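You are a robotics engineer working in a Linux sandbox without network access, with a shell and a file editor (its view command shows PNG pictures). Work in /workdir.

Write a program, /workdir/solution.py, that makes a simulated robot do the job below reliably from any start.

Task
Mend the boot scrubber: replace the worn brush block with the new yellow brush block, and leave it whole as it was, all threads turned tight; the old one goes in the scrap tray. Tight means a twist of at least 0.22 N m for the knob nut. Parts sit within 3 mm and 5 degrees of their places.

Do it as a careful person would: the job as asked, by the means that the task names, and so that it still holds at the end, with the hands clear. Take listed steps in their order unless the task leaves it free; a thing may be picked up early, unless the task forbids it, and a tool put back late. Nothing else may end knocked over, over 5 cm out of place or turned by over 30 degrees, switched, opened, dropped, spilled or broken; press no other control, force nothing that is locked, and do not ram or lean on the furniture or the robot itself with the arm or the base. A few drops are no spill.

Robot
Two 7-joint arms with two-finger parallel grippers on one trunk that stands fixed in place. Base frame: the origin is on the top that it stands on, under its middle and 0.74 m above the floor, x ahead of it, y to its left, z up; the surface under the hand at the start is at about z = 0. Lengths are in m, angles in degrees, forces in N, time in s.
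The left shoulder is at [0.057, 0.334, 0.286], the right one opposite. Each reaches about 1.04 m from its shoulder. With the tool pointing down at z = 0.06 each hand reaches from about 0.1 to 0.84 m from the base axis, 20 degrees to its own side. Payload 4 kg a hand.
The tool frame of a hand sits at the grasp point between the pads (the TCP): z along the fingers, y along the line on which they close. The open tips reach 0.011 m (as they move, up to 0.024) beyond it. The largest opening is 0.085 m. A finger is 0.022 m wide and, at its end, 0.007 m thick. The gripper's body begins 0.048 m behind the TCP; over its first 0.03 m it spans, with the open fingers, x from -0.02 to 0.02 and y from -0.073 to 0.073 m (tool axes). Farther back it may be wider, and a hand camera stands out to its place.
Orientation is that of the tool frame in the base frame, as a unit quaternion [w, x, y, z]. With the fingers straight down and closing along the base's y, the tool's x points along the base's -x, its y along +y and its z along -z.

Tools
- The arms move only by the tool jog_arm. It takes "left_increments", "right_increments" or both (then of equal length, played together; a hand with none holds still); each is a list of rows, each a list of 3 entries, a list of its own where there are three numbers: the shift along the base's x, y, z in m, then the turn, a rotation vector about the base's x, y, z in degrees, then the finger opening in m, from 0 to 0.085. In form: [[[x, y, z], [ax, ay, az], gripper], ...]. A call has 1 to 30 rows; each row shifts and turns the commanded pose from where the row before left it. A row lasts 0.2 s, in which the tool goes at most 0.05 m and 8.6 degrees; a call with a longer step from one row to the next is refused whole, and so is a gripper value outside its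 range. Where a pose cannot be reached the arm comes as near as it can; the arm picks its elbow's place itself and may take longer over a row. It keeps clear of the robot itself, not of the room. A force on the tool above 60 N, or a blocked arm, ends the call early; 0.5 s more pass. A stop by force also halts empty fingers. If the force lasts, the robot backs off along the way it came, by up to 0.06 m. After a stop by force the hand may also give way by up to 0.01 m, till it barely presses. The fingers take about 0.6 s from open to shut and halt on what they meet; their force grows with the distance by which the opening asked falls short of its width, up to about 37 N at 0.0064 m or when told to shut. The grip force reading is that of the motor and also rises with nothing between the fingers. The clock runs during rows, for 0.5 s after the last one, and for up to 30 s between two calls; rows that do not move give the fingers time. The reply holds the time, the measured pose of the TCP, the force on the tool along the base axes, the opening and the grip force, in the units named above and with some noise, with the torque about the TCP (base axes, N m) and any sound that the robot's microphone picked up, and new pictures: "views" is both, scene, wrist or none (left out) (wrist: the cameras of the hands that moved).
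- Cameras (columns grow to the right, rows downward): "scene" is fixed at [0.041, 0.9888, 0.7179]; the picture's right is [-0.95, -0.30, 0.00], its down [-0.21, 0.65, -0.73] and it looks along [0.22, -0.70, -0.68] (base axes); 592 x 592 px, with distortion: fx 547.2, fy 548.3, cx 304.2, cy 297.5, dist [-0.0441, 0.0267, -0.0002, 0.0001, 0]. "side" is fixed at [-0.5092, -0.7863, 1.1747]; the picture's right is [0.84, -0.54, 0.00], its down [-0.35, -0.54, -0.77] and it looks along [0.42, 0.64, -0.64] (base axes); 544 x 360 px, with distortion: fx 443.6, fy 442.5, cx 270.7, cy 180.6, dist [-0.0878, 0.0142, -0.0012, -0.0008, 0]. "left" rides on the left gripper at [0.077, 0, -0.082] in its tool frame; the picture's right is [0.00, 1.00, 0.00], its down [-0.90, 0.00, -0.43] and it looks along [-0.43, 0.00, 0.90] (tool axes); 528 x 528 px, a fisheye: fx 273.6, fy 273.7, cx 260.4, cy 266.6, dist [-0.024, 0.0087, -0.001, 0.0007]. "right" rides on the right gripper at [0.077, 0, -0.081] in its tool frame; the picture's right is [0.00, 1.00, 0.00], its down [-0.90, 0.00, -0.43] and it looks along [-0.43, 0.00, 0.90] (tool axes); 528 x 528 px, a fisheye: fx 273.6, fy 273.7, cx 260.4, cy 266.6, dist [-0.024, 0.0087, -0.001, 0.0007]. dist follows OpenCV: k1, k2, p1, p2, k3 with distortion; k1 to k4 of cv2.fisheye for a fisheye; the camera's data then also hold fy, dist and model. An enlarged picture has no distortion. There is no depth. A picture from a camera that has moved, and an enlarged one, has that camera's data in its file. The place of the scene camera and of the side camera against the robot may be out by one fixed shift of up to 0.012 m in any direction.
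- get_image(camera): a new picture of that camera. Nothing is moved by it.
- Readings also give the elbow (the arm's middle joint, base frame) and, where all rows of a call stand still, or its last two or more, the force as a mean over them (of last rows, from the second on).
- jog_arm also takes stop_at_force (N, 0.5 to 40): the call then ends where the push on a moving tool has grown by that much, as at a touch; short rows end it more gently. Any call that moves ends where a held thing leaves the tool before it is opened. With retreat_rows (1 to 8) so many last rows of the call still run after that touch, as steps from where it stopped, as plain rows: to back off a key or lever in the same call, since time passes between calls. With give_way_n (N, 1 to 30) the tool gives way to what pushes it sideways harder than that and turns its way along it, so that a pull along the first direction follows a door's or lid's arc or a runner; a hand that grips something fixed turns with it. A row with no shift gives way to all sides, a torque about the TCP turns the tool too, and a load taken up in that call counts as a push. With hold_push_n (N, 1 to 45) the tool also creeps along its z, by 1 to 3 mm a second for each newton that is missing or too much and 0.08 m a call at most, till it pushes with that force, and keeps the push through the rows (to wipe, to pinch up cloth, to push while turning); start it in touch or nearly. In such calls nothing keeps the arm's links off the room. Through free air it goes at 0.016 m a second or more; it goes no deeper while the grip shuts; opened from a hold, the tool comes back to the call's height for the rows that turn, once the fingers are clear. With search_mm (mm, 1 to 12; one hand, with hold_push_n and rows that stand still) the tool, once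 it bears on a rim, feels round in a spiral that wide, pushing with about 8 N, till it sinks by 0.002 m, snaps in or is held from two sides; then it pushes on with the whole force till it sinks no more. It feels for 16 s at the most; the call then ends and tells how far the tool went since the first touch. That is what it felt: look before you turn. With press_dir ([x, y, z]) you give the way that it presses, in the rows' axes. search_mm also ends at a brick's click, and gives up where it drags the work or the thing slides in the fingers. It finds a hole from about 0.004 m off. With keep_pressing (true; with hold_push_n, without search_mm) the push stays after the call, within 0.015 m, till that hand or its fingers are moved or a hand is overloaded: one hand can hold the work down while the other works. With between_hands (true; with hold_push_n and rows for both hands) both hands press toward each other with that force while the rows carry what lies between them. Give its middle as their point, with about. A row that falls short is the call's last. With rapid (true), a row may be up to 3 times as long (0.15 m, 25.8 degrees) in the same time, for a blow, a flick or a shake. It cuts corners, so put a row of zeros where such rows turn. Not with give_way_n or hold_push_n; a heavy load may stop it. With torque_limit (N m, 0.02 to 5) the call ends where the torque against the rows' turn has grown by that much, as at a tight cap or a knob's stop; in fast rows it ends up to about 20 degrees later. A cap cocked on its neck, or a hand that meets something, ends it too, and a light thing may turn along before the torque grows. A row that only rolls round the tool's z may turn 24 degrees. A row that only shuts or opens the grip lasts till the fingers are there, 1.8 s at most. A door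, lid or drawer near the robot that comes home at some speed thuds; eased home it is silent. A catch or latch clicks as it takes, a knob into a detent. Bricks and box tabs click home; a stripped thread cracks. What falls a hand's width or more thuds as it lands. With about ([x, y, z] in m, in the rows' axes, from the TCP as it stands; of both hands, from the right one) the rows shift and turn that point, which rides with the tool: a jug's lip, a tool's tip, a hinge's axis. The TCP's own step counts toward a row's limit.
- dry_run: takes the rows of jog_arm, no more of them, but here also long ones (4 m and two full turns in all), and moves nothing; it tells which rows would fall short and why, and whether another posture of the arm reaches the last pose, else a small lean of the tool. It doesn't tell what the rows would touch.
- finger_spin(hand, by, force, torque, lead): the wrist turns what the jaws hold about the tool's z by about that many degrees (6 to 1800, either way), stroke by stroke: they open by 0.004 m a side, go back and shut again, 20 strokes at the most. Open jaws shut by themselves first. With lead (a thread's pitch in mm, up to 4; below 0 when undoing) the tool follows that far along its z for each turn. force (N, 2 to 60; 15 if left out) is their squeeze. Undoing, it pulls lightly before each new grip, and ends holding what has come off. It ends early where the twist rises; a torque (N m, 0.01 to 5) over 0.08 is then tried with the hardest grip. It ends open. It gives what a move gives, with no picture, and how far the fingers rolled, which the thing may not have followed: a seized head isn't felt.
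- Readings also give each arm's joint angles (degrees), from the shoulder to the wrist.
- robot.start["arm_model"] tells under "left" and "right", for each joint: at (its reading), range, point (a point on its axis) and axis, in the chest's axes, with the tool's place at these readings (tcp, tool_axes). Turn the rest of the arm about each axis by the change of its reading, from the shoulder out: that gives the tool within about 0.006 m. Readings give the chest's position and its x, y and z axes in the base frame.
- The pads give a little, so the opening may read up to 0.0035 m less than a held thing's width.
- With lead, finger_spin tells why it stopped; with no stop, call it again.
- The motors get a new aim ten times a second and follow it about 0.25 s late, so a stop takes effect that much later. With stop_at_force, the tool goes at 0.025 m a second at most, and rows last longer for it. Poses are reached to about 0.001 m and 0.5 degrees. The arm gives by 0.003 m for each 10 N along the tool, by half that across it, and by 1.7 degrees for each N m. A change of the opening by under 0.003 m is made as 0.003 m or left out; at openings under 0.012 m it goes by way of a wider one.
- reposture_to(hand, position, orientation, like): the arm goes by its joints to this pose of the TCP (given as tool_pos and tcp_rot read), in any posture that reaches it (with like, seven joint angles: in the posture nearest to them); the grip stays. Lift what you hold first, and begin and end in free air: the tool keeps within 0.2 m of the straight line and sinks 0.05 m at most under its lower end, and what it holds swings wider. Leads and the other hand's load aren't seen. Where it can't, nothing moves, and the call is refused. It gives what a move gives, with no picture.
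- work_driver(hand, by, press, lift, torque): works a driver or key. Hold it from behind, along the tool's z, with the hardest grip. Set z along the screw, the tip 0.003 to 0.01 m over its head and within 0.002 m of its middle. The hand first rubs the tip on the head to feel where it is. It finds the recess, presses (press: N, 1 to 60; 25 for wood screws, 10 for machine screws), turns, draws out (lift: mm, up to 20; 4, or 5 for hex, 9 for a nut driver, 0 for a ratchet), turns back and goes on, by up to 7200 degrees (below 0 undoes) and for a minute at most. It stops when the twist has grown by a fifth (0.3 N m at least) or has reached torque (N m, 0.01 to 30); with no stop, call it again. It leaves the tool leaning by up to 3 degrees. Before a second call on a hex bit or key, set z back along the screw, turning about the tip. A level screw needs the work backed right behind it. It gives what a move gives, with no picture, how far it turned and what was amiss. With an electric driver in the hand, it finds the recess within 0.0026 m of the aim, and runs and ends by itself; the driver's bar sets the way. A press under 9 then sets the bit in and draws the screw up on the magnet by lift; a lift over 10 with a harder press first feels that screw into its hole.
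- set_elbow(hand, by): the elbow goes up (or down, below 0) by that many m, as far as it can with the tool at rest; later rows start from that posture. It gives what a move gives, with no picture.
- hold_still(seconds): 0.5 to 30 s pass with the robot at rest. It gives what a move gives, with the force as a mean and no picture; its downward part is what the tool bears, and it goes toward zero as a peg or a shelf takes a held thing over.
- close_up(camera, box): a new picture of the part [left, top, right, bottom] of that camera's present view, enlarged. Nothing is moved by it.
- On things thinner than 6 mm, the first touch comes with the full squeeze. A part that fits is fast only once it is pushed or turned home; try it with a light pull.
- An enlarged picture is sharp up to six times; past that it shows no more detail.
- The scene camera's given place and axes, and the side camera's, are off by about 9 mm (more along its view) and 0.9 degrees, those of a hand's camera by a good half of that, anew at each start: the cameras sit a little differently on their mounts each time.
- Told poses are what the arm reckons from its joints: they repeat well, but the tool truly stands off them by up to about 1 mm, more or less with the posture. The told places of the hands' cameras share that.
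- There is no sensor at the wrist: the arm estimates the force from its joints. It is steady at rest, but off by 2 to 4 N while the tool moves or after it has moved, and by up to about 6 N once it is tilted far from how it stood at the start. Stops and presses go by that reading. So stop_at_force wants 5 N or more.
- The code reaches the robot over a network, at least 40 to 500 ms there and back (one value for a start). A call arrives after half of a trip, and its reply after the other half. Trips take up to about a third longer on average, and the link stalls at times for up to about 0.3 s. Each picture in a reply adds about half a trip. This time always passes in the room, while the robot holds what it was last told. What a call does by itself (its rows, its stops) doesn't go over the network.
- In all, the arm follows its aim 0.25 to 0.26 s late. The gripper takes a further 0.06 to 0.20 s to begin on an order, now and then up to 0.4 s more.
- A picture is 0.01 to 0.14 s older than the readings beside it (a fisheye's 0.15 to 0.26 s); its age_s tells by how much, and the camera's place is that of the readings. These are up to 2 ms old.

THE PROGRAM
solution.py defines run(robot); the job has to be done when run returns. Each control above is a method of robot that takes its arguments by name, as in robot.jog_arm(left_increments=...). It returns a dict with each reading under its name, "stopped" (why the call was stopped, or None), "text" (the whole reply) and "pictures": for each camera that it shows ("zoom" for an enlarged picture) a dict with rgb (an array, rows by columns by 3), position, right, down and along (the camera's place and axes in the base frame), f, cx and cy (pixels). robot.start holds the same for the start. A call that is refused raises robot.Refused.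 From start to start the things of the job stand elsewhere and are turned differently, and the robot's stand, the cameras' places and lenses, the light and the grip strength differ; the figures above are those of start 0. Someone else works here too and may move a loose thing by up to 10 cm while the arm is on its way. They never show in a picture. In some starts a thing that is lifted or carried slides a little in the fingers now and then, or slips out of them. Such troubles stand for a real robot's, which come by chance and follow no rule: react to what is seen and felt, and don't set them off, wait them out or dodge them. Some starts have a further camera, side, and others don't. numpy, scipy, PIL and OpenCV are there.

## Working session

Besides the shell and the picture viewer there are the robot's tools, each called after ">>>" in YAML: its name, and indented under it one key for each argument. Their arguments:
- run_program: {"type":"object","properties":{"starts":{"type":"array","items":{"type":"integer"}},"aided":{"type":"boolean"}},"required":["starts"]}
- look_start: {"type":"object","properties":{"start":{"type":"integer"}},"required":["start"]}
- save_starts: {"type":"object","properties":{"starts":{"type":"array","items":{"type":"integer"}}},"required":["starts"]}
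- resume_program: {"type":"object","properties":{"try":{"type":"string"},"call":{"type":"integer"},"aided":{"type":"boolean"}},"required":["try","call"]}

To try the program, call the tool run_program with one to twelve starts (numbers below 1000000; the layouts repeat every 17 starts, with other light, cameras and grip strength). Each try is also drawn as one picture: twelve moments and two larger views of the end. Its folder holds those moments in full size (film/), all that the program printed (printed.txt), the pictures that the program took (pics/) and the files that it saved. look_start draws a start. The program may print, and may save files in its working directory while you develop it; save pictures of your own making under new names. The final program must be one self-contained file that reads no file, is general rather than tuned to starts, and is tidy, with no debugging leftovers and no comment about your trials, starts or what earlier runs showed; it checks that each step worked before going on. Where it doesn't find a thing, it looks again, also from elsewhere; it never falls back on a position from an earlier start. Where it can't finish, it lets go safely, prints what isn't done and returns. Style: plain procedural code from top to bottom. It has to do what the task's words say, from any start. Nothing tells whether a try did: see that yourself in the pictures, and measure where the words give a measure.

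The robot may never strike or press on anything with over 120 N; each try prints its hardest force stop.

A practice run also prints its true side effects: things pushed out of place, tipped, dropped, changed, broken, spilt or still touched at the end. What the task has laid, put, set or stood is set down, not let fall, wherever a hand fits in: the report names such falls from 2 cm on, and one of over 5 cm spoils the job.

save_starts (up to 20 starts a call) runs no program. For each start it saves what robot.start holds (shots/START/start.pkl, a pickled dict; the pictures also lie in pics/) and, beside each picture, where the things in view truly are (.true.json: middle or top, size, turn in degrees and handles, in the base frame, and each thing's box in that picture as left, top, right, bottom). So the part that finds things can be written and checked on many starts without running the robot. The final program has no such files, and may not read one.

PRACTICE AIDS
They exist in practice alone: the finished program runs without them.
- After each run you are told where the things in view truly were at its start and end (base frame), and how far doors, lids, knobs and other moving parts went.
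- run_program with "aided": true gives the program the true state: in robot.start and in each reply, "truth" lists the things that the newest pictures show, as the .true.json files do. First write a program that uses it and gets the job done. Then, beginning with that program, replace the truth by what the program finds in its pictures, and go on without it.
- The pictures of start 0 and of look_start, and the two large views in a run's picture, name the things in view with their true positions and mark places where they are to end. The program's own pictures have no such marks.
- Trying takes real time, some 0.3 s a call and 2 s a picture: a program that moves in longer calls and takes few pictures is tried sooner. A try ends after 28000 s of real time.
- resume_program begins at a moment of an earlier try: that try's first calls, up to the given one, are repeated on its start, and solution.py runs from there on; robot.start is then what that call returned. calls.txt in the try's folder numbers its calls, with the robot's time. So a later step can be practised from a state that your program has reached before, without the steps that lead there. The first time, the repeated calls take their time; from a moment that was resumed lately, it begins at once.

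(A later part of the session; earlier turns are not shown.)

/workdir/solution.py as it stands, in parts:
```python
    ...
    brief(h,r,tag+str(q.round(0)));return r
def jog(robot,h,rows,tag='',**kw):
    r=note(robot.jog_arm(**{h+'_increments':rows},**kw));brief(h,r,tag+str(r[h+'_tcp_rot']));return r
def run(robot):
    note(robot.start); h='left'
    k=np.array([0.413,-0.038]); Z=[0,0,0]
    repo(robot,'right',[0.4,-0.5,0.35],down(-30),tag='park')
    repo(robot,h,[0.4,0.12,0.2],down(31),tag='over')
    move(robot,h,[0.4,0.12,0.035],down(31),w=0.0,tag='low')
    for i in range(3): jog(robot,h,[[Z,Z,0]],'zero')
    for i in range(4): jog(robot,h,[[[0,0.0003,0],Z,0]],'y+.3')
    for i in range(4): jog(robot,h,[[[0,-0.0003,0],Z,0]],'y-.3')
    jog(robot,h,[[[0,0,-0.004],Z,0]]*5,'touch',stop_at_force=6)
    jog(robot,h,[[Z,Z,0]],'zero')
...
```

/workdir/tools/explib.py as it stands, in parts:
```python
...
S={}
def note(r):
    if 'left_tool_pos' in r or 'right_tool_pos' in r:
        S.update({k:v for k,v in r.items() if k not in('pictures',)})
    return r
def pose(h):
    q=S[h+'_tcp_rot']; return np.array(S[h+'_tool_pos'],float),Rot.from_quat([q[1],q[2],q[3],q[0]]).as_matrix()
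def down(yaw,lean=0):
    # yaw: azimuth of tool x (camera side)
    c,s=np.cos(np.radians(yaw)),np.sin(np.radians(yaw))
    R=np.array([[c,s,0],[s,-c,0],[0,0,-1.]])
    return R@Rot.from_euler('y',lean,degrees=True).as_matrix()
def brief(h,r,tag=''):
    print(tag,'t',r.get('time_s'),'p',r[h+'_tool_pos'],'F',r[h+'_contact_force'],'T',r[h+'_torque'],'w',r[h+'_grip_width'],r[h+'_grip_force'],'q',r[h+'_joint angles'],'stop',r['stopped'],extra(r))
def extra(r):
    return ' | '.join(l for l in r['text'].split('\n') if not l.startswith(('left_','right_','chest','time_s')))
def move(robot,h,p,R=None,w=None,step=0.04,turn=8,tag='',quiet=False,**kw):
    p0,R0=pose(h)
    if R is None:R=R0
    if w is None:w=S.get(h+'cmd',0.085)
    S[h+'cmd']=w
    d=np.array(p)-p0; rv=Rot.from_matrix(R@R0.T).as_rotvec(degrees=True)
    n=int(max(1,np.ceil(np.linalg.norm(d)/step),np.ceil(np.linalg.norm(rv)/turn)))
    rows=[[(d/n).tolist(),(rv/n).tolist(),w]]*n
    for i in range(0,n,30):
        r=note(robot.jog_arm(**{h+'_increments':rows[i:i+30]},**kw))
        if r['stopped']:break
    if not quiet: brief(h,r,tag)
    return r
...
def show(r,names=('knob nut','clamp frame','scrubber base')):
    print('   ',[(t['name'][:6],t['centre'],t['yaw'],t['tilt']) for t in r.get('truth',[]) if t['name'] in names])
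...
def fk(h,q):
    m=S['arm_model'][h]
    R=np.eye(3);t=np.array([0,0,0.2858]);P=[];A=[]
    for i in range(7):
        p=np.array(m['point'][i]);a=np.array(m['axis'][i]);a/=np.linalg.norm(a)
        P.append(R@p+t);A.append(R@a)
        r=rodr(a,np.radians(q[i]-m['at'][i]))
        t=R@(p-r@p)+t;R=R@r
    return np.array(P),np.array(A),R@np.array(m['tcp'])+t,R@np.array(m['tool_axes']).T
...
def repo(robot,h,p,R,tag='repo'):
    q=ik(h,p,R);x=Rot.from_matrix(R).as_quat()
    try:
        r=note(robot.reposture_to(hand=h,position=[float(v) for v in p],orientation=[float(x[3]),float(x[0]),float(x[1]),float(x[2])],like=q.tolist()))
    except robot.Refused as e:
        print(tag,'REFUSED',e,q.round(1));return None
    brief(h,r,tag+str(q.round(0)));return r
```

```bash
cd /workdir; python3 - <<'E'
import pickle
m=pickle.load(open('shots/0/start.pkl','rb'))['arm_model']
s=open('tools/explib.py').read()
s=s.replace("S={}\n","S={'arm_model':%r}\nC={}\nZ=[0,0,0]\n"%m)
s=s.replace('''    p0,R0=pose(h)
    if R is None''','''    p0,R0=C.get(h) or pose(h)
    if R is None''')
s=s.replace('''    if not quiet: brief(h,r,tag)''','''    C[h]=(np.array(p,float),R)
    if r['stopped']:
        u=d/(np.linalg.norm(d)+1e-9); C[h]=(p0+u*((pose(h)[0]-p0)@u),R if np.linalg.norm(rv)<1 else pose(h)[1])
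    if not quiet: brief(h,r,tag)''')
s=s.replace("    brief(h,r,tag+str(q.round(0)));return r","    C[h]=(np.array(p,float),R);brief(h,r,tag);return r")
s=s.replace('''    print(tag,'t',r.get('time_s'),'p',r[h+'_tool_pos'],'F',r[h+'_contact_force'],'T',r[h+'_torque'],'w',r[h+'_grip_width'],r[h+'_grip_force'],'q',r[h+'_joint angles'],'stop',r['stopped'],extra(r))''',
'''    R=pose(h)[1]
    print(tag,r.get('time_s'),r[h+'_tool_pos'],round(np.degrees(np.arctan2(R[1,0],R[0,0])),1),'F',r[h+'_contact_force'],'Tz',r[h+'_torque'][2],'w',r[h+'_grip_width'],r[h+'_grip_force'],extra(r)[:150])''')
s=s.replace("('left_','right_','chest','time_s')","('left_','right_','chest','time_s','left joints','right joints')")
s+='''
def jog(robot,h,rows,tag='',**kw):
    r=note(robot.jog_arm(**{h+'_increments':rows},**kw))
    S[h+'cmd']=rows[-1][2]
    if h in C:
        p,R=C[h]
        for a,b,_ in rows: p=p+a;R=Rot.from_rotvec(b,degrees=True).as_matrix()@R
        C[h]=(p,R)
    if r['stopped'] or 'hold_push_n' in kw: C.pop(h,None)
    if tag: brief(h,r,tag)
    return r
'''
open('tools/explib.py','w').write(s)
E
cat > tools/e3.py <<'E'
def run(robot):
    note(robot.start); h='left'; S['leftcmd']=0.029
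    k=np.array([0.413,-0.038])
    move(robot,h,[k[0],k[1],0.095],down(-46),quiet=True)
    move(robot,h,[k[0],k[1],0.095],down(44),quiet=True)
    r=move(robot,h,[k[0],k[1],0.065],step=0.004,stop_at_force=5,tag='touch');show(r)
    for i in range(14):
        if i: jog(robot,h,[[Z,Z,0.031]])
        r=jog(robot,h,[[[0,0,-0.00125*20/360],[0,0,-20],0.031]]*9,'roll'); show(r,['knob nut'])
        jog(robot,h,[[Z,Z,0.044]])
        if i==1: move(robot,h,[k[0],k[1],0.068],quiet=True)
        r=jog(robot,h,[[Z,[0,0,20],0.044]]*9)
    jog(robot,h,[[Z,Z,0.0]],'shut')
    for i in range(14):
        r=jog(robot,h,[[Z,[0,0,-3],0.0]]*2,'tight'); show(r)
    r=jog(robot,h,[[Z,Z,0.044]],'open');show(r)
E
cat tools/explib.py tools/e3.py > solution.py
```

```text
(no output)
```

>>> resume_program:
  try: "005_start4"
  call: 66
  aided: true

```text
start 4: the program ran to its end; ended at 317 s after 75 calls; force stops 0; side effects: none; picture: runs/006_start4/film.png
truly, at the start (base frame, m): scrubber base middle [0.308, -0.101, 0.021], turned -149.0 degrees; yellow brush block middle [0.328, -0.134, 0.029], turned -149.0 degrees; yellow brush block middle [0.37, -0.357, 0.022], turned -134.0 degrees; clamp frame middle [0.308, -0.101, 0.048], turned -149.0 degrees; knob nut middle [0.413, -0.038, 0.045], turned -149.0 degrees; knob nut middle [0.203, -0.164, 0.045], turned -149.0 degrees; worn brush block middle [0.288, -0.068, 0.029], turned -149.0 degrees; scrap tray top [0.31, 0.345, 0.004], turned -90.0 degrees; leaflet middle [0.628, 0.012, 0.133], turned -89.0 degrees; scrap tray middle [0.31, 0.345, 0.018], turned -90.0 degrees
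truly, at the end (base frame, m): scrubber base middle [0.308, -0.101, 0.021], turned -149.0 degrees; yellow brush block middle [0.328, -0.134, 0.029], turned -149.0 degrees; yellow brush block middle [0.37, -0.357, 0.022], turned -134.0 degrees; clamp frame middle [0.308, -0.101, 0.048], turned -149.0 degrees; knob nut middle [0.413, -0.038, 0.045], turned -174.0 degrees; knob nut middle [0.203, -0.164, 0.045], turned -149.0 degrees; worn brush block middle [0.288, -0.067, 0.029], turned -149.0 degrees; scrap tray top [0.31, 0.345, 0.004], turned -90.0 degrees; leaflet middle [0.628, 0.012, 0.133], turned -89.0 degrees; repair log book middle [0.37, -0.585, 0.009], turned -93.0 degrees; scrap tray middle [0.31, 0.345, 0.018], turned -90.0 degrees
1 [0.4132, -0.0382, 0.0561] 2.4 F [-0.5, 0.4, 0.2] Tz -0.18 w 0.0328 38.0 
    [('scrubb', [0.308, -0.101, 0.021], -149.0, 0), ('clamp ', [0.308, -0.101, 0.048], -149.0, 0), ('knob n', [0.413, -0.038, 0.045], -172.0, 0), ('knob n', [0.203, -0.164, 0.045], -149.0, 0)]
tight 307.4 [0.4132, -0.0382, 0.0562] -3.2 F [-0.2, -0.6, 1.9] Tz 0.25 w 0.0325 38.2 
    [('scrubb', [0.308, -0.101, 0.021], -149.0, 0), ('clamp ', [0.308, -0.101, 0.048], -149.0, 0), ('knob n', [0.413, -0.038, 0.045], -172.0, 0), ('knob n', [0.203, -0.164, 0.045], -149.0, 0)]
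tight 308.7 [0.4135, -0.0383, 0.0563] -8.6 F [0.1, -2.5, 0.2] Tz 0.63 w 0.032 37.9 
    [('scrubb', [0.308, -0.101, 0.021], -149.0, 0), ('clamp ', [0.308, -0.101, 0.048], -149.0, 0), ('knob n', [0.413, -0.038, 0.045], -173.0, 0), ('knob n', [0.203, -0.164, 0.045], -149.0, 0)]
tight 309.9 [0.4129, -0.0382, 0.0564] -14.7 F [-1.9, 0.1, -1.1] Tz 0.62 w 0.0328 37.8 
    [('scrubb', [0.308, -0.101, 0.021], -149.0, 0), ('clamp ', [0.308, -0.101, 0.048], -149.0, 0), ('knob n', [0.413, -0.038, 0.045], -173.0, 0), ('knob n', [0.203, -0.164, 0.045], -149.0, 0)]
tight 311.2 [0.4126, -0.0379, 0.0566] -20.8 F [-1.1, 0.5, 0.1] Tz 0.53 w 0.0333 37.8 
    [('scrubb', [0.308, -0.101, 0.021], -149.0, 0), ('clamp ', [0.308, -0.101, 0.048], -149.0, 0), ('knob n', [0.413, -0.038, 0.045], -173.0, 0), ('knob n', [0.203, -0.164, 0.045], -149.0, 0)]
tight 312.4 [0.413, -0.0381, 0.0566] -26.8 F [0.2, -0.7, 1.4] Tz 0.41 w 0.0333 37.7 
    [('scrubb', [0.308, -0.101, 0.021], -149.0, 0), ('clamp ', [0.308, -0.101, 0.048], -149.0, 0), ('knob n', [0.413, -0.038, 0.045], -174.0, 0), ('knob n', [0.203, -0.164, 0.045], -149.0, 0)]
tight 313.6 [0.4126, -0.0379, 0.0567] -33.2 F [-1.1, -0.8, -0.1] Tz 0.32 w 0.0328 38.0 
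    [('scrubb', [0.308, -0.101, 0.021], -149.0, 0), ('clamp ', [0.308, -0.101, 0.048], -149.0, 0), ('knob n', [0.413, -0.038, 0.045], -174.0, 0), ('knob n', [0.203, -0.164, 0.045], -149.0, 0)]
tight 314.9 [0.4126, -0.0379, 0.0569] -38.7 F [-2.2, -1.2, 0.7] Tz 0.49 w 0.032 37.9 
    [('scrubb', [0.308, -0.101, 0.021], -149.0, 0), ('clamp ', [0.308, -0.101, 0.048], -149.0, 0), ('knob n', [0.413, -0.038, 0.045], -174.0, 0), ('knob n', [0.203, -0.164, 0.045], -149.0, 0)]
open 316.9 [0.4125, -0.0378, 0.0566] -39.9 F [-1.6, -0.1, 0.8] Tz -0.05 w 0.0437 0.0 
    [('scrubb', [0.308, -0.101, 0.021], -149.0, 0), ('clamp ', [0.308, -0.101, 0.048], -149.0, 0), ('knob n', [0.413, -0.038, 0.045], -174.0, 0), ('knob n', [0.203, -0.164, 0.045], -149.0, 0)]
```

```bash
cd /workdir; cat runs/006*/printed.txt | sed -e "s/, ('knob n', \[0.203, -0.164, 0.045\], -149.0, 0)//" -e "s/('clamp[^)]*), //" | paste - - | cut -c1-250
```

```text
touch 171.6 [0.4125, -0.0384, 0.0751] 43.9 F [-0.9, 0.6, 1.0] Tz -0.05 w 0.0328 16.8 stopped in row 7 (left hand): the force on the tool changed by as much as was asked; the commanded pose now lies on the row's line, as far along as th	    [('scrubb'
roll 174.5 [0.4127, -0.0381, 0.0741] -136.3 F [-4.2, 0.0, -0.4] Tz -0.06 w 0.0328 16.0 	    [('knob n', [0.413, -0.038, 0.052], 92.0, 0)]
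roll 183.2 [0.4124, -0.0383, 0.0737] -136.4 F [-4.9, -0.4, 0.4] Tz 0.07 w 0.0325 36.3 	    [('knob n', [0.413, -0.038, 0.051], -89.0, 0)]
roll 193.1 [0.4132, -0.0377, 0.0674] -136.3 F [-3.5, 1.6, 0.4] Tz 0.09 w 0.0325 3.4 	    [('knob n', [0.413, -0.038, 0.051], 120.0, 0)]
roll 201.7 [0.4134, -0.0378, 0.0664] -136.3 F [-3.0, -1.3, 1.3] Tz 0.08 w 0.0325 3.9 	    [('knob n', [0.413, -0.038, 0.05], -60.0, 0)]
roll 210.2 [0.4127, -0.0382, 0.0651] -136.3 F [-0.5, -1.1, -1.1] Tz -0.09 w 0.0325 4.2 	    [('knob n', [0.413, -0.038, 0.049], 121.0, 0)]
roll 219.0 [0.4129, -0.0381, 0.0643] -136.4 F [-1.7, -0.7, 0.0] Tz -0.1 w 0.0325 4.3 	    [('knob n', [0.413, -0.038, 0.049], -59.0, 0)]
roll 227.5 [0.413, -0.0378, 0.0634] -136.2 F [-2.9, -0.9, 0.0] Tz -0.16 w 0.0325 3.5 	    [('knob n', [0.413, -0.038, 0.048], 121.0, 0)]
roll 236.3 [0.4128, -0.038, 0.0626] -136.0 F [-3.0, 0.1, 0.6] Tz -0.14 w 0.0325 4.0 	    [('knob n', [0.413, -0.038, 0.047], -59.0, 0)]
roll 244.8 [0.4132, -0.0378, 0.0615] -136.0 F [-2.3, 0.2, 1.2] Tz -0.14 w 0.0325 4.0 	    [('knob n', [0.413, -0.038, 0.047], 121.0, 0)]
roll 253.1 [0.4129, -0.0379, 0.0604] -136.0 F [-2.4, -0.8, -0.9] Tz -0.06 w 0.0325 3.6 	    [('knob n', [0.413, -0.038, 0.046], -59.0, 0)]
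roll 261.9 [0.413, -0.0378, 0.0596] -136.2 F [-1.2, 0.3, 0.6] Tz -0.09 w 0.0325 3.8 	    [('knob n', [0.413, -0.038, 0.046], 121.0, 0)]
roll 270.9 [0.413, -0.0378, 0.0585] -136.0 F [-1.8, 0.0, -0.3] Tz 0.02 w 0.0325 4.9 	    [('knob n', [0.413, -0.038, 0.045], -57.0, 0)]
roll 280.5 [0.4136, -0.0372, 0.0572] -136.0 F [-1.2, 0.7, -0.7] Tz -0.1 w 0.032 0.7 	    [('knob n', [0.413, -0.038, 0.045], -151.0, 0)]
roll 289.9 [0.4136, -0.0383, 0.0566] -135.8 F [0.4, -0.1, 1.8] Tz 0.07 w 0.0408 0.0 	    [('knob n', [0.413, -0.038, 0.045], -151.0, 0)]
shut 296.7 [0.4133, -0.0378, 0.0565] 44.0 F [-1.0, -0.1, 3.7] Tz 0.06 w 0.032 38.0 	tight 297.9 [0.4135, -0.0377, 0.0564] 39.2 F [-0.6, 0.0, 0.3] Tz 0.51 w 0.032 37.9 
    [('scrubb', [0.308, -0.101, 0.021], -149.0, 0), ('knob n', [0.413, -0.038, 0.045], -156.0, 0)]	tight 299.2 [0.4136, -0.0378, 0.0564] 33.4 F [-0.6, 1.9, 0.4] Tz 0.45 w 0.032 37.8 
    [('scrubb', [0.308, -0.101, 0.021], -149.0, 0), ('knob n', [0.413, -0.038, 0.045], -160.0, 0)]	tight 300.4 [0.4136, -0.0379, 0.0563] 27.4 F [-0.1, 0.0, -0.1] Tz 0.73 w 0.0325 38.4 
    [('scrubb', [0.308, -0.101, 0.021], -149.0, 0), ('knob n', [0.413, -0.038, 0.045], -165.0, 0)]	tight 301.6 [0.4137, -0.0379, 0.0562] 21.7 F [-0.2, 1.0, 1.1] Tz 1.0 w 0.0325 37.6 
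    [('scrubb', [0.308, -0.101, 0.021], -149.0, 0), ('knob n', [0.413, -0.038, 0.045], -170.0, 0)]	tight 302.9 [0.414, -0.038, 0.0561] 15.5 F [0.4, 0.9, 1.4] Tz 0.75 w 0.0328 38.0 
    [('scrubb', [0.308, -0.101, 0.021], -149.0, 0), ('knob n', [0.413, -0.038, 0.045], -172.0, 0)]	tight 304.1 [0.4127, -0.0382, 0.056] 9.1 F [-0.9, -0.4, 0.4] Tz 0.49 w 0.0333 37.9 
    [('scrubb', [0.308, -0.101, 0.021], -149.0, 0), ('knob n', [0.413, -0.038, 0.045], -172.0, 0)]	tight 306.1 [0.4132, -0.0382, 0.0561] 2.4 F [-0.5, 0.4, 0.2] Tz -0.18 w 0.0328 38.0 
    [('scrubb', [0.308, -0.101, 0.021], -149.0, 0), ('knob n', [0.413, -0.038, 0.045], -172.0, 0)]	tight 307.4 [0.4132, -0.0382, 0.0562] -3.2 F [-0.2, -0.6, 1.9] Tz 0.25 w 0.0325 38.2 
    [('scrubb', [0.308, -0.101, 0.021], -149.0, 0), ('knob n', [0.413, -0.038, 0.045], -172.0, 0)]	tight 308.7 [0.4135, -0.0383, 0.0563] -8.6 F [0.1, -2.5, 0.2] Tz 0.63 w 0.032 37.9 
    [('scrubb', [0.308, -0.101, 0.021], -149.0, 0), ('knob n', [0.413, -0.038, 0.045], -173.0, 0)]	tight 309.9 [0.4129, -0.0382, 0.0564] -14.7 F [-1.9, 0.1, -1.1] Tz 0.62 w 0.0328 37.8 
    [('scrubb', [0.308, -0.101, 0.021], -149.0, 0), ('knob n', [0.413, -0.038, 0.045], -173.0, 0)]	tight 311.2 [0.4126, -0.0379, 0.0566] -20.8 F [-1.1, 0.5, 0.1] Tz 0.53 w 0.0333 37.8 
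    [('scrubb', [0.308, -0.101, 0.021], -149.0, 0), ('knob n', [0.413, -0.038, 0.045], -173.0, 0)]	tight 312.4 [0.413, -0.0381, 0.0566] -26.8 F [0.2, -0.7, 1.4] Tz 0.41 w 0.0333 37.7 
    [('scrubb', [0.308, -0.101, 0.021], -149.0, 0), ('knob n', [0.413, -0.038, 0.045], -174.0, 0)]	tight 313.6 [0.4126, -0.0379, 0.0567] -33.2 F [-1.1, -0.8, -0.1] Tz 0.32 w 0.0328 38.0 
    [('scrubb', [0.308, -0.101, 0.021], -149.0, 0), ('knob n', [0.413, -0.038, 0.045], -174.0, 0)]	tight 314.9 [0.4126, -0.0379, 0.0569] -38.7 F [-2.2, -1.2, 0.7] Tz 0.49 w 0.032 37.9 
    [('scrubb', [0.308, -0.101, 0.021], -149.0, 0), ('knob n', [0.413, -0.038, 0.045], -174.0, 0)]	open 316.9 [0.4125, -0.0378, 0.0566] -39.9 F [-1.6, -0.1, 0.8] Tz -0.05 w 0.0437 0.0 
    [('scrubb', [0.308, -0.101, 0.021], -149.0, 0), ('knob n', [0.413, -0.038, 0.045], -174.0, 0)]	
```

```bash
cd /workdir; cat > tools/geo.py <<'E'
import pickle,numpy as np,cv2
np.set_printoptions(precision=4,suppress=True,linewidth=200)
def ray(p,uv):
    K=np.array([[p['f'],0,p['cx']],[0,p.get('fy',p['f']),p['cy']],[0,0,1]]);uv=np.array(uv,float).reshape(-1,1,2)
    if p.get('model')=='fisheye': n=cv2.fisheye.undistortPoints(uv,K,np.array(p['dist']))
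    else: n=cv2.undistortPoints(uv,K,np.array(p.get('dist',[0,0,0,0.])))
    n=n.reshape(-1,2);d=n[:,:1]*p['right']+n[:,1:]*p['down']+p['along']
    return d/np.linalg.norm(d,axis=1,keepdims=True)
def tri(obs):
    A=np.zeros((3,3));b=np.zeros(3)
    for p,uv in obs:
        d=ray(p,uv)[0];M=np.eye(3)-np.outer(d,d);A+=M;b+=M@p['position']
    return np.linalg.solve(A,b)
def sc(s): return pickle.load(open(f'shots/{s}/start.pkl','rb'))['pictures']['scene']
def onz(p,uv,z):
    d=ray(p,uv);return np.array(p['position'])+d*((z-p['position'][2])/d[:,2:])
if __name__=='__main__':
  print('ring',tri([(sc(11),(1361-1184,470)),(sc(10),(951-592,460)),(sc(15),(152,1655-1184)),(sc(16),(1062-592,1563-1184)),(sc(4),(1060-592,765-592))]))
  print('polefoot',tri([(sc(11),(1413-1184,458)),(sc(10),(916-592,420)),(sc(15),(215,1643-1184)),(sc(16),(1016-592,1546-1184)),(sc(4),(1033-592,778-592))]))
  print('front',tri([(sc(11),(1472-1184,435)),(sc(10),(875-592,395)),(sc(15),(278,1615-1184)),(sc(16),(963-592,1528-1184)),(sc(4),(995-592,790-592))]))
  for s,uv in((11,(0,95)),(15,(0,1360-1184)),(16,(592,1315-1184)),(10,(1090-592,0)),(2,(1745-1184,5)),(7,(1160-592,0))):
    p=sc(s);d=ray(p,uv)[0];print(p['position']-d*p['position'][1]/d[1])
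  from PIL import Image
  ims=[Image.open(f'shots/{s}/pics/000_scene.png').crop(b).resize((600,600),Image.LANCZOS) for s,b in((15,(110,370,310,570)),(6,(160,130,320,290)),(12,(0,180,200,380)),(6,(392,0,592,260)),(11,(280,0,420,140)),(16,(350,300,510,460)))]
  m=Image.new('RGB',(1800,1200))
  for i,im in enumerate(ims): m.paste(im,(600*(i%3),600*(i//3)))
  m.resize((1200,800)).save('view/a.png')
E
python3 tools/geo.py
```

```text
ring [-0.0784  0.0144  0.1324]
polefoot [-0.0104  0.0081  0.1253]
front [0.0702 0.0105 0.1202]
[-0.1356  0.      0.6016]
[-0.0988  0.      0.5158]
[-0.0908  0.      0.5322]
[-0.1342  0.      0.658 ]
[-0.1788  0.      0.7335]
[-0.1396  0.      0.655 ]
```

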